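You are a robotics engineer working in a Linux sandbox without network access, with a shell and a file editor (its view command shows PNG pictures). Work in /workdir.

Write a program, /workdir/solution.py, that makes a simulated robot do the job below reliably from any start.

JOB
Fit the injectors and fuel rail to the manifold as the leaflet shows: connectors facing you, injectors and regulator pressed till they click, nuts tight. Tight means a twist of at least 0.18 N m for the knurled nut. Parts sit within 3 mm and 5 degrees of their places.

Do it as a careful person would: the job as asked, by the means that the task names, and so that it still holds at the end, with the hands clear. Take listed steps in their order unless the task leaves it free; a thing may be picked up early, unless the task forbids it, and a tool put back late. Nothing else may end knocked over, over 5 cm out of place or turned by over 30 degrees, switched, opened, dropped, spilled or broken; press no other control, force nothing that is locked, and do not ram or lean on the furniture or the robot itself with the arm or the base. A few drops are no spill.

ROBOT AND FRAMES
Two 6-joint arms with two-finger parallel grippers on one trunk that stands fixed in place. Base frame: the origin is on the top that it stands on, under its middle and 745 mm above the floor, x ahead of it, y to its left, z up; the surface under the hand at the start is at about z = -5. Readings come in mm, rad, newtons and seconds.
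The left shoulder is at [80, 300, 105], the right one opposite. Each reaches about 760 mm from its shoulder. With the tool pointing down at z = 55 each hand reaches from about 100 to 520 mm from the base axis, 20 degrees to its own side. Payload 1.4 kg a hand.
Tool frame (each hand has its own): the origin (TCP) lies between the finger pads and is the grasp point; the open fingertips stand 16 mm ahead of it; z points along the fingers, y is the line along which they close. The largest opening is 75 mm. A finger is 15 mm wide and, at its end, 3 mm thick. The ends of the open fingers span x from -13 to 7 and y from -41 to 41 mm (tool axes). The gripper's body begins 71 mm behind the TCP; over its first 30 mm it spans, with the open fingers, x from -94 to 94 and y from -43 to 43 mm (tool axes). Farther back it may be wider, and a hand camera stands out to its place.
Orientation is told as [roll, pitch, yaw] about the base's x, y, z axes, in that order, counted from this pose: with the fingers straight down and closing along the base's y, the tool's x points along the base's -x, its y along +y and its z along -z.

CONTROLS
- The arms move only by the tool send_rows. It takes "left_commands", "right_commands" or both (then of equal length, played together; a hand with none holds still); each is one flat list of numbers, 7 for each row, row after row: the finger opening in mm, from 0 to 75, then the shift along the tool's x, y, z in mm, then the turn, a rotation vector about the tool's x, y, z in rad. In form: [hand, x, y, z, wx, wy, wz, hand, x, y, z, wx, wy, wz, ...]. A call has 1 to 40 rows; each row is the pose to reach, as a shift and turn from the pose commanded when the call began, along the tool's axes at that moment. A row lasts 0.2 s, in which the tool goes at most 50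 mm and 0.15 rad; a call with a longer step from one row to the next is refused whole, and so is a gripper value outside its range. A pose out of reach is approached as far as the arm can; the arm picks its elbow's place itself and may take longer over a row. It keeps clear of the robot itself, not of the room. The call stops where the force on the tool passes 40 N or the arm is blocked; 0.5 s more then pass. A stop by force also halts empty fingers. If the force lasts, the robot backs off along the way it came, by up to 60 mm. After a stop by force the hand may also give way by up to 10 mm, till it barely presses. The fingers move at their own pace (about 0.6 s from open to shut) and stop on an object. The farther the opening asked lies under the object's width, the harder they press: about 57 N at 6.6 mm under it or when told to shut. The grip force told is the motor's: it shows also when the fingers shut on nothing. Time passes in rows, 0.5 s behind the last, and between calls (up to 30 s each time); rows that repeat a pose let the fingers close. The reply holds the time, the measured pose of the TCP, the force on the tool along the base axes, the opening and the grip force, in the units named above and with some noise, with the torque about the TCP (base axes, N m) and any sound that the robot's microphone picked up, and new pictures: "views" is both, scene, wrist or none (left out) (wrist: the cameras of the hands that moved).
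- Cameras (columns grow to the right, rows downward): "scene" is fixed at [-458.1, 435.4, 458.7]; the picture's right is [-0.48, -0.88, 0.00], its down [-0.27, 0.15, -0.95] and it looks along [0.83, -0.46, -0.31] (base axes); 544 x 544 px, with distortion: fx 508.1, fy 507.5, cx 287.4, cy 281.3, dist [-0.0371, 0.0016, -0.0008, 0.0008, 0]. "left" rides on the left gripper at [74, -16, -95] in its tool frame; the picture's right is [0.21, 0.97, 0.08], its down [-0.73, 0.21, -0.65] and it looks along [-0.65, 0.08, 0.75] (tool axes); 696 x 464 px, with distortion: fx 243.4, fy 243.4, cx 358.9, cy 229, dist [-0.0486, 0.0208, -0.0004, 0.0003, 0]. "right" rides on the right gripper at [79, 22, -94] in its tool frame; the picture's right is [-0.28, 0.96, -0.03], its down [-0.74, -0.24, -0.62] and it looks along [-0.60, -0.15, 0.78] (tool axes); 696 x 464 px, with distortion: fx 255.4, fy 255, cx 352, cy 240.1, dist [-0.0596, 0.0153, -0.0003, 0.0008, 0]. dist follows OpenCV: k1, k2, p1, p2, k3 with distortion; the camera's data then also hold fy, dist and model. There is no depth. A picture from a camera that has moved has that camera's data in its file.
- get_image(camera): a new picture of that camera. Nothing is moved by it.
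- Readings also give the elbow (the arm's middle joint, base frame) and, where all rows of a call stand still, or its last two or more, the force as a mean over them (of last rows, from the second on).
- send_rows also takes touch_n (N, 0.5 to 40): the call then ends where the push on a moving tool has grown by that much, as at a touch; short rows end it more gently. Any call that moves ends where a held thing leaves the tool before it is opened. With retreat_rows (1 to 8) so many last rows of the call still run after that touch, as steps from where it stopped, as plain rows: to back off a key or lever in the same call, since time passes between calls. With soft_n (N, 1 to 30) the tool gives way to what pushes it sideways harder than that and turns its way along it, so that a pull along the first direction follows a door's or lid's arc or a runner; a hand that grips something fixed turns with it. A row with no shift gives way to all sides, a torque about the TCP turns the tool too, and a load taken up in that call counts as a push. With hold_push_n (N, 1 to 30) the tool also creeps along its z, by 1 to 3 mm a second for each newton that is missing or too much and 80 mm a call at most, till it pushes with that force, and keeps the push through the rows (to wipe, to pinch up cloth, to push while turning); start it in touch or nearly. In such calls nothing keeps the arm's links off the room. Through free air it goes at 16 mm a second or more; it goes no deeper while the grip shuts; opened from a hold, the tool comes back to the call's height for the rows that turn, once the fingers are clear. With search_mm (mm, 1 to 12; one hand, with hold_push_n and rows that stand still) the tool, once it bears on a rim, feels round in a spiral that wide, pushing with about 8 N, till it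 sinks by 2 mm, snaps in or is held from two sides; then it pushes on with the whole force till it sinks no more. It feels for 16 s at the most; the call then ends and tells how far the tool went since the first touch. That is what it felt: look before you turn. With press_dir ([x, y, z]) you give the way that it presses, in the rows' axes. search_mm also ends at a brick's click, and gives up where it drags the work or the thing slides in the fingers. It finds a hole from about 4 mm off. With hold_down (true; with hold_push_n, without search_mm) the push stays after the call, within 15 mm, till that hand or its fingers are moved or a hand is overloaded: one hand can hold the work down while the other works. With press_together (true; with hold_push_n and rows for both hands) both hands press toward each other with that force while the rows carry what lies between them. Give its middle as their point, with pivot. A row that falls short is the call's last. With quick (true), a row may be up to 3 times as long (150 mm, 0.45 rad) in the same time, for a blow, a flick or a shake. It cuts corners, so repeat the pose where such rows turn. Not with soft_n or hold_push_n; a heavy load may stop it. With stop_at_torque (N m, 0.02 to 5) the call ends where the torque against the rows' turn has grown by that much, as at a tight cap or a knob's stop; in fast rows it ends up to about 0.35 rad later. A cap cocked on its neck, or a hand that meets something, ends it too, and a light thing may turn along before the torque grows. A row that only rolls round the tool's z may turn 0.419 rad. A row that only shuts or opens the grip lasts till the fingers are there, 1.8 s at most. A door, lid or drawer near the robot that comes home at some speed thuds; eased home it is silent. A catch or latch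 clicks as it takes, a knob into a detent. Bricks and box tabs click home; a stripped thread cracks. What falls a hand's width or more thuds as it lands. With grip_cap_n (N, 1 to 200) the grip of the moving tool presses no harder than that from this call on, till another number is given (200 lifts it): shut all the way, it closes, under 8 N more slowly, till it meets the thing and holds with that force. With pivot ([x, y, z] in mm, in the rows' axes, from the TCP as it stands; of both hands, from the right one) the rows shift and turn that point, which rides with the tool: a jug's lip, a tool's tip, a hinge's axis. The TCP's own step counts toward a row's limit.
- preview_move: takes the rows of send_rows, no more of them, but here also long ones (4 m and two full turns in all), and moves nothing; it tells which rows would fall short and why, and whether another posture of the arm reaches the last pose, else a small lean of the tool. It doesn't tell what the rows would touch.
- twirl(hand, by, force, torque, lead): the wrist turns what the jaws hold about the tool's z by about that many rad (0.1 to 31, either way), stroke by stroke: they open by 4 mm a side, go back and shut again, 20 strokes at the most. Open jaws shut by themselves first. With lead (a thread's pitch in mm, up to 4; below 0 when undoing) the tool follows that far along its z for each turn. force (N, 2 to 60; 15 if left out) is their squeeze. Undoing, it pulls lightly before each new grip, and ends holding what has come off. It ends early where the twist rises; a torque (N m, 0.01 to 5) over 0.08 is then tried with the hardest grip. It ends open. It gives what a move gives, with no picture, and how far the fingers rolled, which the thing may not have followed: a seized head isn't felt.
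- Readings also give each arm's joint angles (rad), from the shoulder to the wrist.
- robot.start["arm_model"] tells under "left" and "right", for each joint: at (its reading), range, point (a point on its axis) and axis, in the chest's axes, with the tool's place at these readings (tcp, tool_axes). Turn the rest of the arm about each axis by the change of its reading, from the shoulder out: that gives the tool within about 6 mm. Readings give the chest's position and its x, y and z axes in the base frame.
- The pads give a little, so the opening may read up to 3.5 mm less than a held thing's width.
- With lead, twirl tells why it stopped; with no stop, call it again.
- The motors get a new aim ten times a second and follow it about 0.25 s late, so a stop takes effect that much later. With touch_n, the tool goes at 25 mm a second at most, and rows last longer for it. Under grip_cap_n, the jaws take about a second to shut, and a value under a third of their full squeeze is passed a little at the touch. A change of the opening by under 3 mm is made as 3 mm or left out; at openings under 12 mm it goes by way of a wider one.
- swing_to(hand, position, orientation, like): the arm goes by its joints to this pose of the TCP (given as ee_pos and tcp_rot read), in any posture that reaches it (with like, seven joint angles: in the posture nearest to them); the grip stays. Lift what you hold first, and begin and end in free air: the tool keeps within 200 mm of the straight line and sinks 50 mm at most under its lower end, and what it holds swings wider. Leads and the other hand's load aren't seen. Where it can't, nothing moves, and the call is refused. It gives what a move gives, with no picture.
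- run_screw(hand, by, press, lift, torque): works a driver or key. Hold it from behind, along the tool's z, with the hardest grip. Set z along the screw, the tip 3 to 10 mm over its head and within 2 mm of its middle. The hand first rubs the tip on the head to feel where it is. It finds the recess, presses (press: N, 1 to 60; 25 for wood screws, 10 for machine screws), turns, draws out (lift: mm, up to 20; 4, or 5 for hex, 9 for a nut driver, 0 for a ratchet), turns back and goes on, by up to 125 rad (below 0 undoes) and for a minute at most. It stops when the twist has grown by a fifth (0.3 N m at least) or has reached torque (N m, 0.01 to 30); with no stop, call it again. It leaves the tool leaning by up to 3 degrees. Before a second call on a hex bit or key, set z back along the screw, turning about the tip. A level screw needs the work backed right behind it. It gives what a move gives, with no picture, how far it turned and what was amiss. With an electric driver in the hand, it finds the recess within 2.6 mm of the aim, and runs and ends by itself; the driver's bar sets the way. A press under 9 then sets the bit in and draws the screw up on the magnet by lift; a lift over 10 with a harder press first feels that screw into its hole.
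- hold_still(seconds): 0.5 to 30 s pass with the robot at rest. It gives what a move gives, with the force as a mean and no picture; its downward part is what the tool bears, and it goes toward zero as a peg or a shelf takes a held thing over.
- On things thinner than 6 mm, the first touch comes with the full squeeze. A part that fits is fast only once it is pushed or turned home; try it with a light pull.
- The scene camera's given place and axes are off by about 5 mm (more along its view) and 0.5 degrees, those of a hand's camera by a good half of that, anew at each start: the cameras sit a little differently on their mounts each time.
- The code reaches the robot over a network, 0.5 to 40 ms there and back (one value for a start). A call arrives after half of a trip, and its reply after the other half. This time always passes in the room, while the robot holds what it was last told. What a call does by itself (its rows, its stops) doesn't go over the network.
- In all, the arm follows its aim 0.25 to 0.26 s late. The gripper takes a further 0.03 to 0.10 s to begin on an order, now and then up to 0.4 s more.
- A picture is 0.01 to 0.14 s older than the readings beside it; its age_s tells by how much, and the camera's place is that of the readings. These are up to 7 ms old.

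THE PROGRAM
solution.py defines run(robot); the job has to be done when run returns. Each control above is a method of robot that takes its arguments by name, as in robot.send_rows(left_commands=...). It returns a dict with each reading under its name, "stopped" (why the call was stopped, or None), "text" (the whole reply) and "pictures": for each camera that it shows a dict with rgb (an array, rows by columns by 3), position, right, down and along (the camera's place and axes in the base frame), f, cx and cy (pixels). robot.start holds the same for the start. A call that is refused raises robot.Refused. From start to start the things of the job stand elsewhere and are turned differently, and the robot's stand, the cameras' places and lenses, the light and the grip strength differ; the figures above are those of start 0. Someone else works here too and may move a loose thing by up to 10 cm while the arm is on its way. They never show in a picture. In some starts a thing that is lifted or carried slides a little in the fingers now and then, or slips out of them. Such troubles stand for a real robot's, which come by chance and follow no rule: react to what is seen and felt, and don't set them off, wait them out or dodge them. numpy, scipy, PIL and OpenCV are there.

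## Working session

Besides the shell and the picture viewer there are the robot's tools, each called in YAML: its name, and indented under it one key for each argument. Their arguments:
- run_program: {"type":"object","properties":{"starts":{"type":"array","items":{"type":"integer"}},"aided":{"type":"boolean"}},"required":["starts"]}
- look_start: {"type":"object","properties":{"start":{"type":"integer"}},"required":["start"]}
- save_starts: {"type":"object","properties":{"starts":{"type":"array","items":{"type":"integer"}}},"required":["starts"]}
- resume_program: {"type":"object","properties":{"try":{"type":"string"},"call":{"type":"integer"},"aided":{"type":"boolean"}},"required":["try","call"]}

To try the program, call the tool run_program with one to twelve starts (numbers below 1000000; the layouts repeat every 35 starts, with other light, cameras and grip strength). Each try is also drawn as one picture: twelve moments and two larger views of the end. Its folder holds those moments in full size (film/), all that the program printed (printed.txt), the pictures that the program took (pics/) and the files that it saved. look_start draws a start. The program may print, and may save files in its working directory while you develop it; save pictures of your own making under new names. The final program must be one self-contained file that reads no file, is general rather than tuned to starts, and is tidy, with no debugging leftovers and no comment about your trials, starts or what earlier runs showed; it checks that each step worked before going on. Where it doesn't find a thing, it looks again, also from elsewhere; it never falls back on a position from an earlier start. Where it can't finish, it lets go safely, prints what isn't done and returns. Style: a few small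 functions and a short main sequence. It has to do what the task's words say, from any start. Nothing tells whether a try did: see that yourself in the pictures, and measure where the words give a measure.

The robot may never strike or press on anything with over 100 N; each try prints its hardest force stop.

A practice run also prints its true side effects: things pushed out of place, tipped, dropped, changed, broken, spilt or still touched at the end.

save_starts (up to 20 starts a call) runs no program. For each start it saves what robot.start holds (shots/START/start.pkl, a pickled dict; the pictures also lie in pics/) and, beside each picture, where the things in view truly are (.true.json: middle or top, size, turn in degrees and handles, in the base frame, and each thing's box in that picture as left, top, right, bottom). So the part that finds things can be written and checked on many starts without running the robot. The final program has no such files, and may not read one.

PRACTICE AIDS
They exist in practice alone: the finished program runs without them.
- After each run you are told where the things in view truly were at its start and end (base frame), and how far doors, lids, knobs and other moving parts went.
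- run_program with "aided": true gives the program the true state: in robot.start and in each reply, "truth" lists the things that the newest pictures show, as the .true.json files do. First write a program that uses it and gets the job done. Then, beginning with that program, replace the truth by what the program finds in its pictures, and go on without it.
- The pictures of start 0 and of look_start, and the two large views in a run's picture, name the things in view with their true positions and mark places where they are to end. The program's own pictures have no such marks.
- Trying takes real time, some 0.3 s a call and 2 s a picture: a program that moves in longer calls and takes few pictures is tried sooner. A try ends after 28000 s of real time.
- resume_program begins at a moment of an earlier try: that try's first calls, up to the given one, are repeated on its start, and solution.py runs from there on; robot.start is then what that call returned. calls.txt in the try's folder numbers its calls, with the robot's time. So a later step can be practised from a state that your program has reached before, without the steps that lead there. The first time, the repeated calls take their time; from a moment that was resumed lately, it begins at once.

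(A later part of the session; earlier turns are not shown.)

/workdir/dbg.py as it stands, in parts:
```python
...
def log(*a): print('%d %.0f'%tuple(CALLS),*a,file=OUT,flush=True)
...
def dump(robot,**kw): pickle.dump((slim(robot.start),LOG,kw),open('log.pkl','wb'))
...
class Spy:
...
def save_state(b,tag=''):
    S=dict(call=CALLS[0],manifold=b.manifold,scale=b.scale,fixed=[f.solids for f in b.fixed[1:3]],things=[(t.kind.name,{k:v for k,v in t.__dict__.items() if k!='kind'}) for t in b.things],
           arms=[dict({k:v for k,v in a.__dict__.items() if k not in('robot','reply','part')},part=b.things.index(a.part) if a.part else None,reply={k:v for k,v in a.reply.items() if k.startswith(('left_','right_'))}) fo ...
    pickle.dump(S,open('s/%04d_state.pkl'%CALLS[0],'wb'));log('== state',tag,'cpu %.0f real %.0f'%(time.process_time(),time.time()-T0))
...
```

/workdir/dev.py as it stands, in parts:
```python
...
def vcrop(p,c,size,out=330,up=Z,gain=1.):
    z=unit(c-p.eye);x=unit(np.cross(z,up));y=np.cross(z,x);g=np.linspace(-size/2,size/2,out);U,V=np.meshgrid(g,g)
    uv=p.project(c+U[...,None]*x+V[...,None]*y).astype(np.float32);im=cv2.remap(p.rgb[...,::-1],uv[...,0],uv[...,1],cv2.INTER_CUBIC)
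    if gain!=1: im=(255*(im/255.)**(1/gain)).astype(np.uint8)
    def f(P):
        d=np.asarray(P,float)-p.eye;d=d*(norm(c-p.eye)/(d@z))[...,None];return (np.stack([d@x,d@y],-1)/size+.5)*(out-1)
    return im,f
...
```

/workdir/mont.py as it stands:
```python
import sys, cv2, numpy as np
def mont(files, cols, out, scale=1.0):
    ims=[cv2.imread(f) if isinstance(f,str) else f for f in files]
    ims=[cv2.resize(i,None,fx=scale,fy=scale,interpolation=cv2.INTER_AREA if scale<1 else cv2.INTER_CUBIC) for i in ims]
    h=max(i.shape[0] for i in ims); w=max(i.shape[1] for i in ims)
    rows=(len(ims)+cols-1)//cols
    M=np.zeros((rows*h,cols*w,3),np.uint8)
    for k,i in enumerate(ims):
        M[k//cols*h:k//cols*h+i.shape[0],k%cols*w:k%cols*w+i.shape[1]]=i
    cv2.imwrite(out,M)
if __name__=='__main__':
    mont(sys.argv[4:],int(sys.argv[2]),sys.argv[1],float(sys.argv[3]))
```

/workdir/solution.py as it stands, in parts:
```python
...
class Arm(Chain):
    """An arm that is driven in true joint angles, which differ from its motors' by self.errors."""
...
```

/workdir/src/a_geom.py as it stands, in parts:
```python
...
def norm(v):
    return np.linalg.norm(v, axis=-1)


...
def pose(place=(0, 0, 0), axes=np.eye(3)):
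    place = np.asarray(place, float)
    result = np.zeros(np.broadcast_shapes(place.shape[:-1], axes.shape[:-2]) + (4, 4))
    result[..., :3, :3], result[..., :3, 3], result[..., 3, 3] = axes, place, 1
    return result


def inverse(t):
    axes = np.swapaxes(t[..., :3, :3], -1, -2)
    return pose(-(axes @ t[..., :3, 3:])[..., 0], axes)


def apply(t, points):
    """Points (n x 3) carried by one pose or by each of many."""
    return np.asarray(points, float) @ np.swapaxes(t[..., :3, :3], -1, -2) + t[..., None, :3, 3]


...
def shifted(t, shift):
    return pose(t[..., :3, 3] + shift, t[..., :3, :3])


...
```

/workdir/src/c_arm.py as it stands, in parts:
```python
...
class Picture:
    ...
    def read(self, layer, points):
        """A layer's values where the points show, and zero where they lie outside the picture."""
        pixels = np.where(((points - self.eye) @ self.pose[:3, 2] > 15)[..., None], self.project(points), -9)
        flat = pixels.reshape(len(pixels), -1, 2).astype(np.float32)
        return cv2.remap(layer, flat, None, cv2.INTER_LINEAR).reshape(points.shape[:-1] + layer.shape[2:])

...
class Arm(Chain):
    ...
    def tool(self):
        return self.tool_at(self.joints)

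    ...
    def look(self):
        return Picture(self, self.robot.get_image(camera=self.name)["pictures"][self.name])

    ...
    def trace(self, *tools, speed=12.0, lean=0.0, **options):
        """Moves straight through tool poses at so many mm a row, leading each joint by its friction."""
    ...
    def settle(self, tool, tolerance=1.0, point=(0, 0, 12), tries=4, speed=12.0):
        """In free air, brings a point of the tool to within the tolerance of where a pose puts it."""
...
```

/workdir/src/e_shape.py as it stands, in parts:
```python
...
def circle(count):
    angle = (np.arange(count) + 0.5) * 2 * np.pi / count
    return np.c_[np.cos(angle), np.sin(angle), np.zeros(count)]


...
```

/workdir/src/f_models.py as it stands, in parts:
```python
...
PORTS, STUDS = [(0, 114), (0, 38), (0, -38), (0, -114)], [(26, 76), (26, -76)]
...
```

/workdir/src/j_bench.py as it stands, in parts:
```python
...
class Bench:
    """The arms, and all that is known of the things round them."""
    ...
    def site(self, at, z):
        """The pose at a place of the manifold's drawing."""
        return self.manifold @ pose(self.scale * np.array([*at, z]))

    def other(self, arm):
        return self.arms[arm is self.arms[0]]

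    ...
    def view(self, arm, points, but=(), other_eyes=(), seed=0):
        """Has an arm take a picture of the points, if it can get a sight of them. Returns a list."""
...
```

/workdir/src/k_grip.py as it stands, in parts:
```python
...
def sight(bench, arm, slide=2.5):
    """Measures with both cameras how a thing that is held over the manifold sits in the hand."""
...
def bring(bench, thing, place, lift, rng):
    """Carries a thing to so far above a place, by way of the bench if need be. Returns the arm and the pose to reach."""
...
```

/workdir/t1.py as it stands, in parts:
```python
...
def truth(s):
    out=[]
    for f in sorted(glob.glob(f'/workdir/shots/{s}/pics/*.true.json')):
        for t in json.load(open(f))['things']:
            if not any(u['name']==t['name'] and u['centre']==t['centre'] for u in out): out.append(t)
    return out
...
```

```bash
cd /workdir && cat src/j_bench.py src/k_grip.py
```

```text
# ---------------------------------------------------------------- what stands where

class Thing:
    def __init__(self, kind, t):
        self.kind, self.pose, self.fitted = kind, t, False

    @property
    def shape(self):
        return self.kind.shape.moved(self.pose)

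    @property
    def middle(self):
        return apply(self.pose, [self.kind.middle])[0]


class Bench:
    """The arms, and all that is known of the things round them."""

    def __init__(self, arms):
        pictures = survey(arms)
        points = calibrate(arms, pictures)
        self.arms, self.things = arms, []
        self.manifold, support, self.scale = find_manifold(pictures)
        if support < 0.3:
            raise Mishap("the manifold was not found")
        balance_colours(arms, pictures, self.manifold, self.scale)
        self.kinds, self.block = make_kinds(self.scale), MANIFOLD.moved(scale=self.scale)
        self.fixed = [self.block.moved(self.manifold), find_leaflet(points, self.manifold), find_neighbours(pictures), TRUNK]
        self.take_stock(pictures)
        for p in pictures: keep(p, 'cal')  # DBG

    def site(self, at, z):
        """The pose at a place of the manifold's drawing."""
        return self.manifold @ pose(self.scale * np.array([*at, z]))

    def other(self, arm):
        return self.arms[arm is self.arms[0]]

    def screens(self, *but):
        held = [arm.part for arm in self.arms]
        return self.fixed + [thing.shape for thing in self.things if thing not in [*but, *held]]

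    def solid(self, arm, *but):
        """All that an arm has to keep clear of."""
        return sum(self.screens(*but), arm_shape(self.other(arm), self.other(arm).joints))

    def take_stock(self, pictures, near=None):
        """Looks for the things that are missing: first for clear sightings, then for fainter and tumbled ones."""
        for least, tumbled in (0.8, False), (0.7, False), (0.68, True), (0.6, False), (0.58, True):
            for kind in self.kinds.values():
                wanted = kind.count - sum(thing.kind is kind for thing in self.things)
                if wanted and kind.name == "rail":
                    self.things += [Thing(kind, t) for t, support in find_rail(pictures, kind.shape, self.scale, self.screens())[:1]
                                    if support > least * kind.support]
                elif wanted:
                    self.things += [Thing(kind, t) for t in sightings(kind, pictures, self.screens(), wanted, least, tumbled, near)]
        log('stock', *[f'{t.kind.name}{t.middle.round()}' for t in self.things])  # DBG

    def travel(self, arm, goal, opening=None):
        """Takes an arm and its load to a posture, round whatever is in the way."""
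        arm.trim, arm.bias = np.eye(4), arm.bias * bool(arm.part)
        if not arm.aim_known:
            arm.recall_aim()
        load = apply(arm.grip, arm.part.kind.shape.skin(7)) if arm.part else np.zeros((0, 3))
        postures = route(arm, goal, max(arm.width, opening or 0), self.solid(arm), load)
        log('  travel', arm.name, len(postures), goal)  # DBG
        arm.glide(arm.motors_for(postures) + arm.bias, speed=30 if arm.part else 40, rest=1, opening=opening)

    def park(self, arm):
        if norm((arm.aim - PARK) * LEVERS) > 30:
            self.travel(arm, arm.true_joints(PARK, 0))

    def view(self, arm, points, but=(), other_eyes=(), seed=0):
        """Has an arm take a picture of the points, if it can get a sight of them. Returns a list."""
        solid = self.solid(arm)
        goal = viewpoint(arm, points, solid, [self.solid(arm, *but) if but else solid], other_eyes, seed)
        if goal is None:
            return []
        self.travel(arm, goal)
        return [arm.look()]

    def register(self, picture):
        """Corrects a picture's pose, and for now its arm's, by where it shows the manifold."""
        other = self.other(picture.arm)
        screens = self.screens()[len(self.fixed):] + [arm_shape(other, other.joints)]
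        twists = leeway(self.manifold, 1.0, 0.004, picture.eye)
        seen, support, _ = fit(self.block, self.manifold, [picture], twists, screens, 16, 6)
        log('    register', picture.arm.name, '%.2f' % support, twist_between(picture.tool, self.manifold @ inverse(seen) @ picture.tool) * [1, 1, 1, 1e3, 1e3, 1e3])  # DBG
        if support > 0.25:
            picture.arm.trim = self.manifold @ inverse(seen) @ picture.arm.trim
            picture.locate()
        return picture

    def refit(self, thing, pictures, shift=2.0, tumbled=False):
        """Brings a thing's pose up to date, and tells whether the pictures show it near there."""
        screens = self.screens(thing)
        t, support, _ = fit(thing.kind.shape, thing.pose, pictures, thing.kind.leeway(thing.pose, shift, tumbled), screens, 40, 12)
        worth = merit(thing.kind, t, support, pictures)
        log('    refit', thing.kind.name, '%.2f %.2f' % (support, worth), twist_between(thing.pose, t) * [1, 1, 1, 57, 57, 57])  # DBG
        snap('refit', thing.kind, t, pictures, screens)  # DBG
        if worth > 0.45:
            thing.pose = t
        return worth > 0.45

    def find_again(self, thing):
        """Forgets a thing that is not where it was, and looks for it nearby and then everywhere."""
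        self.things.remove(thing)
        count, place, pictures = len(self.things), thing.middle * [1, 1, 0], []
        for arm in sorted(self.arms, key=lambda arm: norm(arm.base - place)):
            self.park(self.other(arm))
            for seed in range(3):
                pictures += self.view(arm, place + 10 * Z + 100 * circle(12), other_eyes=[p.eye for p in pictures], seed=seed)
            self.take_stock(pictures, place)
            if len(self.things) > count:
                return
        raise Mishap(f"a {thing.kind.name} is lost")


# ---------------------------------------------------------------- taking and carrying

# Holds of each kind: the point gripped, how far ahead of the TCP it lies, the width there and a cost.
HOLDS = {"seal": [((0, 0, 4.5), 16, 20, 0)],
         "spacer": [((0, 0, 54), 8, 18.8, 0)],
         "injector": [((0, 0, 76.5), 9, 12, 0), ((0, 0, 28), 9, 19, 0.7)],
         "nut": [((0, 0, 5.5), 16, 25.6, 0)],
         "regulator": [((0, 0, 37), 9, 31.4, 0), ((0, 0, 41), 10, 31.4, 0.3), ((0, 0, 27), 6, 40, 1.5)],
         "rail": [((0, y, 23), 8, 17.6, abs(y + 10) / 30) for y in (-10, 15, -35)]}
SQUEEZE = {"seal": 10, "spacer": 35, "injector": 45, "nut": 25, "regulator": 45, "rail": 200}
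PITCHES, YAWS, HOVER = np.radians(np.arange(-112.5, 113, 7.5)), np.radians(np.arange(0, 360, 7.5)), 40


class Grips:
    """All the tool poses, in a thing's own frame, in which the fingers may close on it: by hold, pitch and yaw."""

    def __init__(self, kind, scale):
        points, depths, widths, costs = map(np.array, zip(*HOLDS[kind.name]))
        turns = pose(axes=about(Z, YAWS) @ about(Y, PITCHES[:, None]) @ DOWN)
        self.tools = pose(scale * points)[:, None, None] @ turns @ pose(-depths[:, None] * Z)[:, None, None]
        self.widths = scale * widths
        self.openings = self.widths + 12
        fits = [kind.shape.gap(apply(tools, hand_balls(round(width + 1.5))[:, :3]), 1).min(-1) > 0
                for tools, width in zip(self.tools, self.widths)]
        flat = kind.name in ("seal", "nut", "rail")
        self.costs = np.where(fits, costs[:, None, None] + (3 if flat else 0.4) * PITCHES[:, None] ** 2, np.inf)


grips_for = functools.lru_cache(maxsize=None)(Grips)


def tool_costs(arm, tools, opening, solid, lift, wanted=True):
    """How awkward it is to come down to each tool pose from so far above; infinite where it can't be done."""
    q = arm.joints_for(shifted(tools, np.array([0, 0.2, 0.55, 1]).reshape(-1, *[1] * (tools.ndim - 1)) * lift * Z))
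    margins = arm.margin(q).min(0)
    lowest = apply(tools, np.vstack((fingers(round(opening)) + PALM).solids))[..., 2].min(-1)
    costs = np.where((margins > 0.025) & (lowest > 1.2) & wanted, 4 * np.maximum(0.2 - margins, 0), np.inf)
    costs += 2 * np.nan_to_num(np.maximum(0.7 - q[0, ..., 2], 0))
    for level in q:
        for batch in np.array_split(np.argwhere(np.isfinite(costs)), 1 + np.isfinite(costs).sum() // 300):
            if len(batch):
                gaps, heights = clearance(arm, level[tuple(batch.T)], opening, solid, most=6)
                costs[tuple(batch.T)] += np.where((gaps > 0.8) & (heights > 1), 0.04 * np.maximum(6 - gaps, 0) ** 2, np.inf)
    return costs


def yaw_costs(kind, exact):
    """The cost of putting a thing down turned about its axis, by yaw at taking and yaw at putting."""
    turns = abs((YAWS - YAWS[:, None] + np.pi) % (2 * np.pi) - np.pi)
    return 0 * turns if kind.round else np.where(turns < 0.01, 0, np.inf) if exact else 0.3 * turns


class Transfer:
    """The ways in which one arm can take a thing from where it lies."""

    def __init__(self, bench, arm, thing, start):
        self.arm, self.kind, self.grips = arm, thing.kind, grips_for(thing.kind, bench.scale)
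        other = bench.other(arm)
        self.solid = sum(bench.screens(thing), arm_shape(other, other.true_joints(PARK, 0)))
        self.taking = self.costs(start, HOVER, np.isfinite(self.grips.costs)) + self.grips.costs

    def costs(self, t, lift, wanted):
        tools = t @ self.grips.tools
        wanted = wanted & (abs(tools[..., 2, 1]) < 0.45)
        return 4 * abs(tools[..., 2, 1]) + [tool_costs(self.arm, tools[k], opening, self.solid, lift, wanted[k])
                                            for k, opening in enumerate(self.grips.openings)]

    def to(self, place, lift, exact):
        """The cheapest way to a place: cost, arm, number of the hold, tool in the thing's frame, and the thing's pose there."""
        turning = yaw_costs(self.kind, exact)
        putting = self.costs(place, lift, np.isfinite((self.taking[..., None] + turning).min(-2)))
        total = self.taking[..., None] + turning + putting[..., None, :]
        hold, pitch, taken, put = np.unravel_index(total.argmin(), total.shape)
        tools = self.grips.tools[hold, pitch]
        return total.min(), self.arm, hold, tools[taken], place @ tools[put] @ inverse(tools[taken])


def cheapest(transfers, place, lift, exact):
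    return min((transfer.to(place, lift, exact) for transfer in transfers), key=lambda way: way[0])


def free_places(bench, thing, rng):
    """Resting poses on the bench with room round them, the roomiest and handiest first."""
    spots = rng.uniform([150, -420, 0], [420, 420, 0], (600, 3))
    rests = np.array(thing.kind.rests)[rng.integers(len(thing.kind.rests), size=600)]
    places = pose(spots, about(Z, rng.uniform(-np.pi, np.pi, 600))) @ rests
    room = sum(bench.screens(thing), Shape()).gap(apply(places, thing.kind.shape.skin(10)), 50).min(1)
    return places[[k for k in np.argsort(abs(spots[:, 1]) / 12 - room) if room[k] > 12]]


def plan(bench, thing, place, lift, rng):
    """A way to the place or, failing that, to a spot on the bench from which there is one. Tells which it is."""
    transfers, exact = [Transfer(bench, arm, thing, thing.pose) for arm in bench.arms], thing.kind.name == "rail"
    best = cheapest(transfers, place, lift, exact) if place is not None else (np.inf,)
    least, direct, tried = best[0] - 2.5, True, 0
    for spot in free_places(bench, thing, rng)[:60] if least > 1.5 else []:
        there = cheapest(transfers, spot, HOVER, True)
        if there[0] < least:
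            on = [Transfer(bench, arm, thing, there[4]) for arm in bench.arms] if place is not None else []
            cost, tried = there[0] + (min(cheapest(on, place, lift, exact)[0], 20) if on else 0), tried + 1
            if cost < least:
                least, best, direct = cost, there, False
            if tried >= (6 if least < 20 else 20):
                break
    if np.isinf(best[0]):
        raise Mishap(f"no hand can take the {thing.kind.name}")
    log('plan', thing.kind.name, thing.middle, 'direct' if direct else 'relay', '%.2f' % best[0], best[1].name, 'hold', best[2], 'pitch %.0f' % np.degrees(np.arctan2(best[3][2, 0], -best[3][2, 2])), best[4][:3, 3])  # DBG
    return direct, *best[1:]


class Moved(Mishap):
    """A thing is not where it was."""


def take(bench, arm, thing, hold, tool, lift=HOVER):
    """Looks at a thing from just above it, grips it and lifts it."""
    grips, expected = grips_for(thing.kind, bench.scale), thing.pose
    bench.park(bench.other(arm))
    bench.travel(arm, arm.joints_for(shifted(thing.pose @ tool, HOVER * Z)), grips.openings[hold])
    if not bench.refit(thing, [arm.look()]):
        raise Moved(f"the {thing.kind.name} is gone")
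    if norm((thing.pose @ tool - expected @ tool)[:3, 3]) > 5:
        raise Mishap(f"the {thing.kind.name} has shifted")
    arm.settle(shifted(thing.pose @ tool, 14 * Z), 1.5)
    arm.settle(thing.pose @ tool, 1.2, tries=3, speed=5)
    arm.set_jaws(0, SQUEEZE[thing.kind.name])
    log('  grip', thing.kind.name, 'width', arm.width, 'of %.1f' % grips.widths[hold], arm.reply[arm.name + '_finger_force'])  # DBG
    if not -5.5 < arm.width - grips.widths[hold] < 3:
        arm.set_jaws(grips.openings[hold])
        arm.trace(shifted(arm.tool, HOVER * Z))
        raise Mishap(f"the fingers missed the {thing.kind.name}")
    slid = (inverse(arm.tool) @ thing.pose @ tool)[:3, 3] * [1, 0, 1]
    arm.part, arm.grip = thing, shifted(inverse(tool), slid)
    if lift:
        arm.trace(shifted(arm.tool, lift * Z), speed=10)


def let_go(arm, lift=HOVER):
    arm.part.pose, arm.part = arm.tool @ arm.grip, None
    arm.trace(arm.tool)
    arm.set_jaws(arm.width + 13)
    arm.bias = np.zeros(6)
    arm.trace(shifted(arm.tool, lift * Z), speed=10)


def sight(bench, arm, slide=2.5):
    """Measures with both cameras how a thing that is held over the manifold sits in the hand."""
    kind, pictures = arm.part.kind, [bench.register(hand.look()) for hand in bench.arms]
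    screens = bench.screens() + [(fingers(round(arm.width)) + PALM).moved(arm.tool)]
    t, pads = arm.tool @ arm.grip, apply(arm.tool, [10 * Z])[0]
    twists = leeway(t, [slide, 0.8, slide], [0.012, 0.025 * slide, 0.012], pads, arm.tool[:3, :3])
    t, support, _ = fit(kind.shape, t, pictures, twists, screens, 60, 12)
    log('    sight', kind.name, '%.2f' % support, (twist_between(arm.tool @ arm.grip, t).reshape(2, 3) @ arm.tool[:3, :3] * [[1], [57]]).ravel())  # DBG
    snap('sight', kind, t, pictures, screens)  # DBG
    if support > 0.4 * kind.support:
        arm.grip = inverse(arm.tool) @ t


def bring(bench, thing, place, lift, rng):
    """Carries a thing to so far above a place, by way of the bench if need be. Returns the arm and the pose to reach."""
    for _ in range(4):
        direct, arm, hold, tool, goal = plan(bench, thing, place, lift, rng)
        take(bench, arm, thing, hold, tool)
        bench.travel(arm, arm.joints_for(shifted(goal @ tool, (lift if direct else HOVER) * Z)))
        if direct:
            return arm, goal
        arm.settle(shifted(goal @ inverse(arm.grip), 8 * Z), 2)
        arm.trace(shifted(goal @ inverse(arm.grip), -1.5 * Z), speed=3)
        let_go(arm)
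        thing.pose = goal
        if place is None:
            return arm, goal
    raise Mishap(f"the {thing.kind.name} can't be brought to its place")
```

```bash
cd /workdir && cat build.py dbg.py dev.py t1.py t2.py; ls sv runs
```

```text
# build.py [probe.py [state.pkl]] -> solution.py ; no args: final (DBG lines stripped)
import sys,glob,base64,zlib
s=''.join(open(f).read() for f in sorted(glob.glob('/workdir/src/*.py')))
if len(sys.argv)==1: s=''.join(l for l in s.splitlines(True) if not l.rstrip().endswith('# DBG'))
else:
    s+=open('/workdir/dbg.py').read()
    s+='STATE=%s\n'%('pickle.loads(zlib.decompress(base64.b64decode(%r)))'%base64.b64encode(zlib.compress(open(sys.argv[2],'rb').read())) if len(sys.argv)>2 else None)
    s+=open(sys.argv[1]).read()
open('/workdir/solution.py','w').write(s);compile(s,'solution.py','exec');print(len(s.splitlines()),'lines')

import pickle,time,os,base64,zlib,traceback
OUT=open('out.txt','w');CALLS=[0,0.0];T0=time.time();NS=[0];os.makedirs('s',exist_ok=True)
def log(*a): print('%d %.0f'%tuple(CALLS),*a,file=OUT,flush=True)
np.set_printoptions(suppress=True,linewidth=200,precision=2)
def slim(r): return {k:v for k,v in r.items() if k!='pictures'}
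def pack(p,tag='',**kw): return dict(tag=tag,hand=p.arm.name,errors=p.arm.errors.copy(),foot=p.arm.foot,told_mount=p.arm.told_mount,gains=getattr(p.arm,'gains',None),jpg=cv2.imencode('.jpg',p.rgb,[1,97,cv2.IMWRITE_JPEG_SAMPLING_FACTOR,cv2.IMWRITE_JPEG_SAMPLING_FACTOR_444])[1],**{k:v for k,v in p.__dict__.items() if k in('opening','lens','distortion','motors','lag','pose','tool','joints')},**kw)
LOG=[]
def keep(p,tag,**kw): LOG.append(pack(p,tag,**kw));return p
def dump(robot,**kw): pickle.dump((slim(robot.start),LOG,kw),open('log.pkl','wb'))
def vcrop(p,c,size,out=330,up=Z,gain=1.):
    z=unit(c-p.eye);x=unit(np.cross(z,up));y=np.cross(z,x);g=np.linspace(-size/2,size/2,out);U,V=np.meshgrid(g,g)
    uv=p.project(c+U[...,None]*x+V[...,None]*y).astype(np.float32);im=cv2.remap(p.rgb[...,::-1],uv[...,0],uv[...,1],cv2.INTER_CUBIC)
    if gain!=1: im=(255*(im/255.)**(1/gain)).astype(np.uint8)
    def f(P):
        d=np.asarray(P,float)-p.eye;d=d*(norm(c-p.eye)/(d@z))[...,None];return (np.stack([d@x,d@y],-1)/size+.5)*(out-1)
    return im,f
def snap(tag,kind,t,pictures,screens=()):
    ims=[];c=apply(t,[(kind.skin.min(0)+kind.skin.max(0))/2])[0]
    for p in pictures[:4]:
        im,f=vcrop(p,c,2*kind.radius+40,520 if kind.name=='rail' else 260,up=Z+.01*X,gain=1.2)
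        for u in f(outline(kind.shape,t,p,screens)[0]): cv2.circle(im,tuple((np.clip(u,-999,999)*16).astype(int)),10,(255,0,255),-1,cv2.LINE_AA,4)
        cv2.putText(im,'%d %s %s'%(CALLS[0],tag,p.arm.name[0]),(3,14),0,.5,(0,255,255),1,cv2.LINE_AA);ims.append(im)
    if ims: cv2.imwrite('s/%04d_%s.jpg'%(CALLS[0],tag),np.hstack(ims))
    if KEEP: pickle.dump((kind.name,t,[pack(p) for p in pictures]),open('s/%04d_%s.pkl'%(CALLS[0],tag),'wb'))
KEEP=True
STD=('t:','left_','right_','chest ','left joints','right joints')
class Spy:
    def __init__(s,robot): s.r=robot;s.start=robot.start;s.Refused=robot.Refused;s.truth=[]
    def __getattr__(s,n):
        f=getattr(s.r,n)
        def g(**k):
            try: r=f(**k)
            except s.Refused as e: log('!! refused',n,e);raise
            CALLS[0]+=1;CALLS[1]=r.get('t',CALLS[1]);s.truth=r.get('truth') or s.truth
            x=[l for l in r['text'].split('\n') if l and not l.startswith(STD)]
            if (x or r.get('stopped')) and n!='get_image': log('!!',n,r.get('stopped'),' | '.join(x)[:400])
            return r
        return g
def save_state(b,tag=''):
    S=dict(call=CALLS[0],manifold=b.manifold,scale=b.scale,fixed=[f.solids for f in b.fixed[1:3]],things=[(t.kind.name,{k:v for k,v in t.__dict__.items() if k!='kind'}) for t in b.things],
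           arms=[dict({k:v for k,v in a.__dict__.items() if k not in('robot','reply','part')},part=b.things.index(a.part) if a.part else None,reply={k:v for k,v in a.reply.items() if k.startswith(('left_','right_'))}) for a in b.arms])
    pickle.dump(S,open('s/%04d_state.pkl'%CALLS[0],'wb'));log('== state',tag,'cpu %.0f real %.0f'%(time.process_time(),time.time()-T0))
def load_state(S,robot):
    b=Bench.__new__(Bench);b.manifold,b.scale=S['manifold'],S['scale'];b.kinds=make_kinds(b.scale);b.block=MANIFOLD.moved(scale=b.scale)
    b.fixed=[b.block.moved(b.manifold),*map(Shape,S['fixed']),TRUNK];b.things=[];b.arms=[];CALLS[0]=S['call']
    for n,d in S['things']: t=Thing(b.kinds[n],d['pose']);t.__dict__.update(d);b.things.append(t)
    for d in S['arms']:
        a=Arm.__new__(Arm);a.__dict__.update(d);a.robot=robot;a.part=None if d['part'] is None else b.things[d['part']];b.arms.append(a)
        if robot: a.hear(robot.start)
    return b
import os;os.environ.setdefault('OPENBLAS_NUM_THREADS','1')
import glob,pickle,sys,json,time,os
for _f in sorted(glob.glob('/workdir/src/*.py')): exec(compile(open(_f).read(),_f,'exec'))
from mont import mont
_d=os.getcwd();os.makedirs('/tmp/dev',exist_ok=True);os.chdir('/tmp/dev');exec(compile(open('/workdir/dbg.py').read(),'dbg.py','exec'));os.chdir(_d);OUT=sys.stdout
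def snap(*a,**k): pass
np.set_printoptions(suppress=True,linewidth=200,precision=2)
class FakeRobot:
    def __init__(s,st): s.start=st
def load_log(d):
    st,LOG,kw=pickle.load(open(d if d.endswith('pkl') else d+'/log.pkl','rb'));arms={}
    for h in('left','right'):
        a=Arm.__new__(Arm);Chain.__init__(a,st,h);a.name=h;a.reply=st;a.part=a.grip=None;a.opening=0;arms[h]=a
    P=[]
    for l in LOG:
        p=unpack(l,arms[l['hand']]);p.arm.told_mount=l['told_mount'];p.arm.assume(np.r_[l['errors'],[0]*3][:30]);p.arm.foot=l.get('foot',p.arm.foot);P.append(p)
    return st,arms,P,kw
def vcrop(p,c,size,out=330,up=Z,gain=1.):
    z=unit(c-p.eye);x=unit(np.cross(z,up));y=np.cross(z,x);g=np.linspace(-size/2,size/2,out);U,V=np.meshgrid(g,g)
    uv=p.project(c+U[...,None]*x+V[...,None]*y).astype(np.float32);im=cv2.remap(p.rgb[...,::-1],uv[...,0],uv[...,1],cv2.INTER_CUBIC)
    if gain!=1: im=(255*(im/255.)**(1/gain)).astype(np.uint8)
    def f(P):
        d=np.asarray(P,float)-p.eye;d=d*(norm(c-p.eye)/(d@z))[...,None];return (np.stack([d@x,d@y],-1)/size+.5)*(out-1)
    return im,f
def dline(im,a,b,col): cv2.line(im,tuple((np.clip(a,-2e3,2e3)*16).astype(int)),tuple((np.clip(b,-2e3,2e3)*16).astype(int)),col,1,cv2.LINE_AA,4)
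def wire(im,f,shape,T,col):
    for c in shape.solids:
        h=ConvexHull(c);uv=f(apply(T,c))
        for k,s in enumerate(h.simplices):
            for m,nb in enumerate(h.neighbors[k]):
                if nb>k and h.equations[k,:3]@h.equations[nb,:3]<.9: a,b=np.delete(s,m);dline(im,uv[a],uv[b],col)
def show(shape,t,views,size=110,out=260,screens=(),gain=1.2,c=None):
    ims=[];c=apply(t,[np.vstack(shape.solids).mean(0)])[0] if c is None else c
    for p in views:
        im,f=vcrop(p,c,size,out,up=Z+.01*X,gain=gain);w=outline(shape,t,p,screens)[0]
        for u in f(w): cv2.circle(im,tuple((u*16).astype(int)),12,(255,0,255),-1,cv2.LINE_AA,4)
        ims.append(im)
    return ims
def setup(s):
    st,arms,P,kw=load_log(f'sv/{s}.pkl');P=[p for p in P if p.tag=='cal'];M,sc=pickle.load(open(f'sv/m{s}.pkl','rb'));balance_colours(arms.values(),P,M,sc)
    return arms,P,M,sc,kw
def plot(series,w=390,h=260,lim=None,title=''):
    im=np.full((h,w,3),255,np.uint8);lo,hi=lim or (min(np.nanmin(s) for s in series),max(np.nanmax(s) for s in series));hi+=1e-9
    for s,c in zip(series,[(0,0,0),(0,0,220),(0,160,0),(220,0,0),(200,0,200),(0,160,200)]):
        p=np.c_[np.linspace(5,w-5,len(s)),h-8-(np.array(s)-lo)/(hi-lo)*(h-28)];cv2.polylines(im,[(p*16).astype(np.int32)],False,c,1,cv2.LINE_AA,4)
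    cv2.putText(im,'%s %.2f..%.2f'%(title,lo,hi),(4,14),0,.45,(0,0,0),1,cv2.LINE_AA);im[-1]=im[:,-1]=0;return im
def unpack(l,arm):
    p=Picture.__new__(Picture);p.__dict__.update(l);p.arm=arm
    if 'jpg' in l: p.rgb=cv2.imdecode(l['jpg'],1)
    return p
def fake_bench(s):
    arms,P,M,sc,kw=setup(s);b=Bench.__new__(Bench);b.arms=list(arms.values());b.manifold,b.scale=M,sc;b.kinds=make_kinds(sc);b.block=MANIFOLD.moved(scale=sc)
    b.fixed=[b.block.moved(M),find_leaflet(kw['pts'],M),find_neighbours(P),TRUNK];b.things=[Thing(b.kinds[n],t) for n,f in pickle.load(open(f'sv/f{s}.pkl','rb')).items() for t in f]
    for a in b.arms: a.aim=a.motors=PARK.copy();a.aim_known=True;a.bias=np.zeros(6);a.reply={a.name+'_gripper_width':0.}
    return b
import json,glob,numpy as np
def truth(s):
    out=[]
    for f in sorted(glob.glob(f'/workdir/shots/{s}/pics/*.true.json')):
        for t in json.load(open(f))['things']:
            if not any(u['name']==t['name'] and u['centre']==t['centre'] for u in out): out.append(t)
    return out
if __name__=='__main__':
  for s in range(25):
    T=truth(s);g=lambda n:[t for t in T if t['name']==n]
    f=lambda n:'x'.join('%d'%v for v in g(n)[0]['size']) if g(n) else '-'
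    print(s,f('fuel rail'),f('orange injector'),f('rail spacer'),f('knurled nut'),f('injector seal'),f('pressure regulator'),f('injector stand'),f('regulator stand'),'tilts nut',[t['tilt'] for t in g('knurled nut')],'seal',set(t['tilt'] for t in g('injector seal')),'sp',set(t['tilt'] for t in g('rail spacer')),'reg',[t['tilt'] for t in g('pressure regulator')],'rail',[t['tilt'] for t in g('fuel rail')],'inj',[t['tilt'] for t in g('orange injector')])
from dev import *
for s in map(int,sys.argv[1:]):
    b=fake_bench(s);rng=np.random.default_rng(0);print('=====',s)
    for n,sites,z,lift in(('seal',PORTS,3,20),('spacer',STUDS,4,105),('injector',PORTS,-5,25),('rail',[(0,0)],64.5,45),('nut',STUDS,90,20),('regulator',[SOCKET],105,20)):
        for at in sites:
            P=b.site(at,z);th=min((t for t in b.things if t.kind.name==n and not t.fitted),key=lambda t:-t.middle[1]);t0=time.time()
            try:
              for k in range(3):
                d,arm,hold,tool,goal=plan(b,th,P,lift,rng)
                q1=arm.joints_for(shifted(th.pose@tool,HOVER*Z));q2=arm.joints_for(shifted(goal@tool,(lift if d else HOVER)*Z));t1=time.time()
                r1=route(arm,q1,30,b.solid(arm),np.zeros((0,3)));arm.aim=arm.motors=arm.motors_for(q1)
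                r2=route(arm,q2,20,b.solid(arm,th),apply(inverse(tool),th.kind.shape.skin(7)));t2=time.time();th.pose=goal;arm.aim=arm.motors=arm.motors_for(q2)
                if d:
                    o=b.other(arm);v=viewpoint(o,apply(shifted(goal,lift*Z),th.kind.shape.skin(7)),b.solid(o),[b.solid(o,th)],[(arm.tool@arm.mount)[:3,3]]);c=apply(shifted(goal,lift*Z),[th.kind.middle])[0]
                    e=(o.tool_at(v)@o.mount)[:3,3]-c if v is not None else Z
                    print('      routes',len(r1),len(r2),'view d %.0f ang %.0f'%(norm(e),np.degrees(np.arccos(unit(e)@unit((arm.tool@arm.mount)[:3,3]-c)))),'t %.1f %.1f %.1f'%(t1-t0,t2-t1,time.time()-t2))
                arm.aim=arm.motors=PARK
                if d: break
            except Mishap as e: print('   MISHAP',e);th.pose=P
            for a in b.arms: a.aim=a.motors=PARK
            th.fitted=True
runs:
002_start1
003_start1
004_start1
006_start1
007_start1
008_start15
008_start2
008_start22
008_start7
009_start1
010_start1
011_start0
011_start10
011_start11
011_start12
011_start2
011_start3
011_start4
011_start5
011_start6
011_start7
011_start8
011_start9
012_start0
012_start3
013_start0
014_start0
015_start0

sv:
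0.pkl
10.pkl
11.pkl
12.pkl
2.pkl
3.pkl
4.pkl
5.pkl
6.pkl
7.pkl
8.pkl
9.pkl
f0.pkl
f1.pkl
f10.pkl
f11.pkl
f12.pkl
f2.pkl
f3.pkl
f4.pkl
f5.pkl
f6.pkl
f7.pkl
f8.pkl
f9.pkl
m0.pkl
m1.pkl
m10.pkl
m11.pkl
m12.pkl
m2.pkl
m3.pkl
m4.pkl
m5.pkl
m6.pkl
m7.pkl
m8.pkl
m9.pkl
```

View /workdir/start0/pics/000_scene.png

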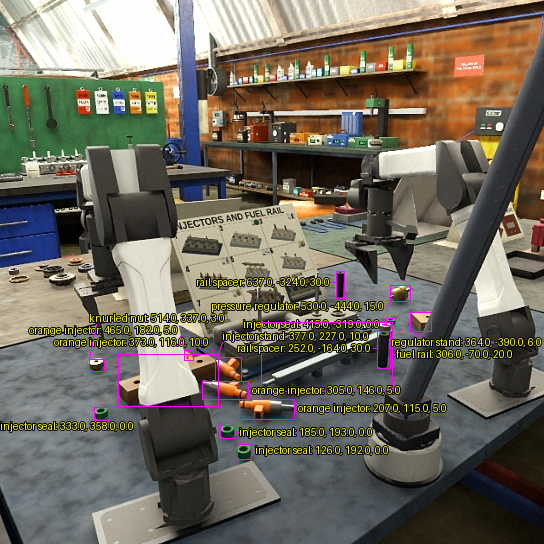

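```bash
cd /workdir && python3 -c "
from t1 import *
for t in truth(3): print(t)
"; python3 t2.py 3
```

```text
{'name': 'injector seal', 'centre': [496.0, 181.0, 0.0], 'size': [19.0, 19.0, 10.0], 'yaw': 42.0, 'tilt': 0, 'foot_top_z': [-5.0, 4.0], 'box': [205, 208, 227, 227]}
{'name': 'injector seal', 'centre': [313.0, 237.0, 0.0], 'size': [19.0, 19.0, 10.0], 'yaw': 61.0, 'tilt': 0, 'foot_top_z': [-5.0, 4.0], 'box': [280, 6, 311, 43]}
{'name': 'injector seal', 'centre': [155.0, 363.0, 0.0], 'size': [19.0, 19.0, 10.0], 'yaw': 7.0, 'tilt': 0, 'foot_top_z': [-5.0, 4.0]}
{'name': 'injector seal', 'centre': [568.0, 234.0, 0.0], 'size': [19.0, 19.0, 10.0], 'yaw': 5.0, 'tilt': 0, 'foot_top_z': [-5.0, 4.0], 'box': [251, 266, 267, 282]}
{'name': 'fuel rail', 'centre': [297.0, -23.0, 19.0], 'size': [318.0, 50.0, 45.0], 'yaw': -118.0, 'tilt': 4, 'foot_top_z': [-5.0, 43.0], 'box': [-15, -3, 119, 50]}
{'name': 'rail spacer', 'centre': [181.0, -243.0, 26.0], 'size': [18.0, 18.0, 64.0], 'yaw': 171.0, 'tilt': 0, 'foot_top_z': [-5.0, 58.0]}
{'name': 'rail spacer', 'centre': [335.0, -210.0, 26.0], 'size': [18.0, 18.0, 64.0], 'yaw': -171.0, 'tilt': 0, 'foot_top_z': [-5.0, 58.0]}
{'name': 'orange injector', 'centre': [410.0, 450.0, 4.0], 'size': [19.0, 33.0, 85.0], 'yaw': 41.0, 'tilt': 90, 'foot_top_z': [-7.0, 15.0], 'box': [435, 196, 524, 238]}
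{'name': 'orange injector', 'centre': [268.0, 318.0, 4.0], 'size': [19.0, 33.0, 85.0], 'yaw': -71.0, 'tilt': 90, 'foot_top_z': [-7.0, 15.0], 'box': [423, -1, 456, 67]}
{'name': 'orange injector', 'centre': [324.0, 208.0, 4.0], 'size': [19.0, 33.0, 85.0], 'yaw': -84.0, 'tilt': 90, 'foot_top_z': [-7.0, 15.0], 'box': [221, -1, 275, 101]}
{'name': 'orange injector', 'centre': [615.0, 360.0, 4.0], 'size': [19.0, 33.0, 85.0], 'yaw': 136.0, 'tilt': 90, 'foot_top_z': [-7.0, 15.0], 'box': [320, 300, 357, 335]}
{'name': 'knurled nut', 'centre': [427.0, -317.0, 2.0], 'size': [25.0, 25.0, 14.0], 'yaw': 8.0, 'tilt': 0, 'foot_top_z': [-5.0, 9.0]}
{'name': 'knurled nut', 'centre': [156.0, -186.0, 2.0], 'size': [25.0, 25.0, 14.0], 'yaw': -130.0, 'tilt': 0, 'foot_top_z': [-5.0, 9.0]}
{'name': 'injector stand', 'centre': [432.0, 246.0, 14.0], 'size': [164.0, 38.0, 27.0], 'yaw': -107.0, 'tilt': 90, 'foot_top_z': [-5.0, 33.0], 'box': [173, 118, 360, 248]}
{'name': 'leaflet', 'centre': [640.0, -39.0, 134.0], 'size': [440.0, 202.0, 278.0], 'yaw': -93.0, 'tilt': 0, 'foot_top_z': [-5.0, 273.0], 'box': [-14, 194, 197, 473]}
===== 3
0 0 plan seal [148.49 363.35   3.83] direct 0.33 left hold 0 pitch 0 [394.54 103.45  42.58]
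      routes 1 2 view d 185 ang 76 t 0.3 0.1 0.2
0 0 plan seal [307.46 237.83   4.59] direct 0.31 left hold 0 pitch 0 [386.76  30.71  42.72]
      routes 1 2 view d 236 ang 90 t 0.2 0.3 0.9
0 0 plan seal [562.28 236.3    4.87] direct 0.97 left hold 0 pitch 15 [378.99 -42.02  42.85]
      routes 1 3 view d 210 ang 87 t 0.1 1.0 0.4
0 0 plan seal [489.97 183.48   4.9 ] direct 0.99 left hold 0 pitch 15 [ 371.21 -114.76   42.98]
      routes 1 3 view d 172 ang 88 t 0.2 2.2 0.2
0 0 plan spacer [ 332.79 -208.72   30.15] direct 0.17 left hold 0 pitch -38 [415.53  64.42  43.71]
      routes 2 2 view d 176 ang 97 t 0.6 0.2 0.2
0 0 plan spacer [ 178.22 -242.56   30.06] direct 0.10 right hold 0 pitch -22 [399.98 -81.05  43.98]
      routes 1 1 view d 179 ang 86 t 0.4 0.1 0.2
0 0 plan injector [406.45 440.44  10.07] direct 1.05 left hold 0 pitch -75 [394.56 103.43  34.88]
      routes 1 2 view d 186 ang 92 t 0.5 0.2 0.2
   MISHAP no hand can take the injector
   MISHAP no hand can take the injector
   MISHAP no hand can take the injector
0 0 plan rail [279.63 -23.78  21.12] direct 0.78 right hold 0 pitch -22 [382.64  -5.52 101.98]
      routes 2 2 view d 198 ang 91 t 1.1 0.7 0.4
0 0 plan nut [ 153.51 -185.51    9.06] direct 0.47 left hold 0 pitch -15 [415.21  64.61 126.49]
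      routes 1 2 view d 178 ang 71 t 0.5 0.2 0.2
0 0 plan nut [ 425.22 -315.26    9.13] direct 0.37 right hold 0 pitch -15 [399.66 -80.86 126.75]
      routes 1 2 view d 189 ang 92 t 0.3 0.1 0.3
0 0 plan regulator [166.45 -41.4   19.44] direct 1.01 left hold 0 pitch -90 [ 366.94 -150.9   141.22]
      routes 1 2 view d 178 ang 99 t 1.1 0.4 0.2
```

```bash
cd /workdir && python3 - <<'E'
import re
s=open('src/k_grip.py').read()
s=s.replace('"injector": [((0, 0, 76.5), 9, 12, 0), ((0, 0, 28), 9, 19, 0.7)],','"injector": [((0, 0, 78), 11, 12, 0), ((0, 0, 28), 11, 19, 0.7)],')
s=s.replace('[((0, 0, 37), 9, 31.4, 0), ((0, 0, 41), 10, 31.4, 0.3), ((0, 0, 27), 6, 40, 1.5)]','[((0, 0, 37.5), 9, 31.4, 0), ((0, 0, 41), 10, 31.4, 0.3), ((0, 0, 27), 6, 40, 1.5)]')
s=s.replace("pose(-depths[:, None] * Z)[:, None, None]","pose(-depths[:, None] * Z - 0.5 * X)[:, None, None]")
s=s.replace("(lowest > 1.2)","(lowest > -0.5)").replace("(heights > 1)","(heights > -0.6)")
open('src/k_grip.py','w').write(s)
E
python3 t2.py 3 0 2 | grep -v "routes" | cut -c1-150
```

```text
===== 3
0 0 plan seal [148.49 363.35   3.83] direct 0.33 left hold 0 pitch 0 [394.54 103.45  42.58]
0 0 plan seal [307.46 237.83   4.59] direct 0.31 left hold 0 pitch 0 [386.76  30.71  42.72]
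0 0 plan seal [562.28 236.3    4.87] direct 1.00 left hold 0 pitch 15 [378.99 -42.02  42.85]
0 0 plan seal [489.97 183.48   4.9 ] direct 1.02 left hold 0 pitch 15 [ 371.21 -114.76   42.98]
0 0 plan spacer [ 332.79 -208.72   30.15] direct 0.17 left hold 0 pitch -38 [415.53  64.42  43.71]
0 0 plan spacer [ 178.22 -242.56   30.06] direct 0.08 right hold 0 pitch -22 [399.98 -81.05  43.98]
0 0 plan injector [406.45 440.44  10.07] direct 1.05 left hold 0 pitch -75 [394.56 103.43  34.88]
0 0 plan injector [616.99 367.65  10.34] relay 3.32 left hold 1 pitch -112 [181.13 142.13   9.51]
0 0 plan injector [221.95 110.02   9.45] direct 0.82 right hold 0 pitch -75 [386.79  30.7   35.02]
0 0 plan injector [250.5  319.14   8.53] direct 1.35 left hold 0 pitch 68 [379.02 -42.04  35.15]
0 0 plan injector [307.9  211.79   8.58] direct 0.53 right hold 0 pitch -53 [ 371.24 -114.77   35.28]
0 0 plan rail [279.63 -23.78  21.12] direct 0.78 right hold 0 pitch -22 [382.64  -5.52 101.98]
0 0 plan nut [ 153.51 -185.51    9.06] direct 0.47 left hold 0 pitch -22 [415.21  64.61 126.49]
0 0 plan nut [ 425.22 -315.26    9.13] direct 0.37 right hold 0 pitch -15 [399.66 -80.86 126.75]
0 0 plan regulator [166.45 -41.4   19.44] direct 0.85 right hold 0 pitch -82 [ 366.94 -150.9   141.22]
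===== 0
0 0 plan seal [332.76 351.45   4.08] direct 0.23 left hold 0 pitch 0 [381.66  47.12  47.63]
0 0 plan seal [180.11 190.23   4.5 ] direct 0.55 right hold 0 pitch 7 [395.29 -31.54  47.46]
0 0 plan seal [120.99 189.29   4.58] direct 0.45 right hold 0 pitch 7 [ 408.91 -110.2    47.3 ]
0 0 plan seal [ 400.06 -327.24    4.56] direct 0.23 right hold 0 pitch 0 [ 422.54 -188.85   47.14]
0 0 plan spacer [ 240.61 -169.36   32.8 ] direct 0.11 right hold 0 pitch -30 [415.38  12.45  48.69]
0 0 plan spacer [ 622.36 -336.92   32.23] direct 0.12 right hold 0 pitch -30 [ 442.63 -144.87   48.36]
0 0 plan injector [450.45 165.82   9.75] direct 1.26 left hold 0 pitch 68 [381.69  47.14  39.22]
0 0 plan injector [450.35 165.28  10.35] direct 1.38 left hold 0 pitch 75 [395.31 -31.51  39.06]
0 0 plan injector [287.56 137.46  10.49] direct 1.01 left hold 0 pitch 60 [ 408.94 -110.17   38.9 ]
0 0 plan injector [211.34 117.81   9.93] direct 1.27 left hold 0 pitch -60 [ 422.57 -188.83   38.73]
0 0 plan rail [287.16 -90.18  22.47] direct 0.92 right hold 0 pitch 22 [401.9  -71.03 111.98]
0 0 plan nut [513.3  326.71   9.76] direct 0.84 left hold 0 pitch -30 [415.1   12.22 139.02]
0 0 plan nut [ 457.67 -256.54    9.76] relay 0.17 right hold 0 pitch 7 [169.51  -0.02   0.  ]
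0 0 plan nut [169.06  -0.22   9.48] direct 0.40 right hold 0 pitch -15 [ 442.36 -145.1   138.7 ]
0 0 plan regulator [ 513.03 -454.88   20.76] direct 0.56 right hold 0 pitch -68 [ 429.03 -228.46  154.2 ]
===== 2
0 0 plan seal [253.35 126.61   5.32] direct 0.25 right hold 0 pitch 0 [365.79 -77.49  46.83]
0 0 plan seal [274.95  89.54   4.84] direct 0.26 right hold 0 pitch 0 [ 373.59 -155.97   46.82]
0 0 plan seal [ 314.36 -197.44    5.22] direct 1.25 right hold 0 pitch -7 [ 381.4  -234.45   46.8 ]
0 0 plan seal [ 441.87 -437.34    4.55] direct 0.26 right hold 0 pitch 0 [ 389.2  -312.93   46.78]
0 0 plan spacer [ 284.68 -267.62   32.58] direct 0.06 right hold 0 pitch -22 [ 396.54 -114.06   47.96]
0 0 plan spacer [ 435.36 -499.59   31.92] direct 0.06 right hold 0 pitch -22 [ 412.14 -271.02   47.92]
0 0 plan injector [444.18 100.63   9.61] direct 0.78 left hold 0 pitch 45 [365.82 -77.48  38.53]
0 0 plan injector [464.94   0.65  14.66] direct 3.69 left hold 1 pitch 68 [ 373.62 -155.96   38.51]
   MISHAP no hand can take the injector
0 0 plan injector [180.31 -21.35  10.33] direct 0.79 right hold 0 pitch 53 [ 389.23 -312.93   38.47]
0 0 plan rail [ 189.08 -257.11   21.8 ] direct 0.94 right hold 0 pitch 15 [ 377.26 -195.25  110.63]
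0 0 plan nut [432.73 235.57   9.55] direct 2.08 right hold 0 pitch -45 [ 396.21 -114.12  137.21]
0 0 plan nut [191.68 204.06  10.43] direct 0.46 right hold 0 pitch -22 [ 411.81 -271.08  137.17]
0 0 plan regulator [ 176.09 -511.27   21.58] direct 2.63 right hold 0 pitch -98 [ 392.71 -352.24  152.61]
```

```bash
cd /workdir && cat > src/l_job.py <<'E'


# ---------------------------------------------------------------- fitting the parts

def watch(bench, arm, points):
    """Brings the other hand's camera to where it sees the points from another side than this hand's."""
    return bench.view(bench.other(arm), points, [arm.part], [(arm.tool @ arm.mount)[:3, 3]])
E
cat > p9.py <<'E'
def tr(robot,name):
    return [(t['centre'],t['tilt'],t['foot_top_z']) for t in robot.truth if name in t['name']]
def shot(b,tag,c,size=70):
    ims=[vcrop(a.look(),c,size,330,up=Z+.01*X,gain=1.2)[0] for a in b.arms];cv2.imwrite('s/%04d_%s.jpg'%(CALLS[0],tag),np.hstack(ims))
def run(robot):
    robot=Spy(robot);rng=np.random.default_rng(0)
    try:
        b=Bench([Arm(robot,n) for n in('left','right')]);save_state(b,'survey');dump(robot)
        P=b.site(PORTS[1],4);th=min((t for t in b.things if t.kind.name=='seal'),key=lambda t:norm(t.middle-P[:3,3]))
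        arm,goal=bring(b,th,P,20,rng)
        watch(b,arm,apply(P,12*circle(8)+10*Z))
        sight(b,arm);log('truth',tr(robot,'seal'))
        arm.settle(shifted(goal,6*Z)@inverse(arm.grip),.7)
        sight(b,arm);log('truth',tr(robot,'seal'),'est',(inverse(P)@arm.tool@arm.grip)[:3,3]);save_state(b,'over')
        for z in (2,0,-2,-4,-6,-9,-12):
            arm.trace(shifted(goal,z*Z)@inverse(arm.grip),speed=1.5);shot(b,'down',P[:3,3])
            log('z',z,'est',(inverse(P)@arm.tool@arm.grip)[:3,3],arm.reply[arm.name+'_ft_force'],'truth',tr(robot,'seal'))
    except Exception: log(traceback.format_exc())
E
python3 build.py p9.py
```

```text
1439 lines
```

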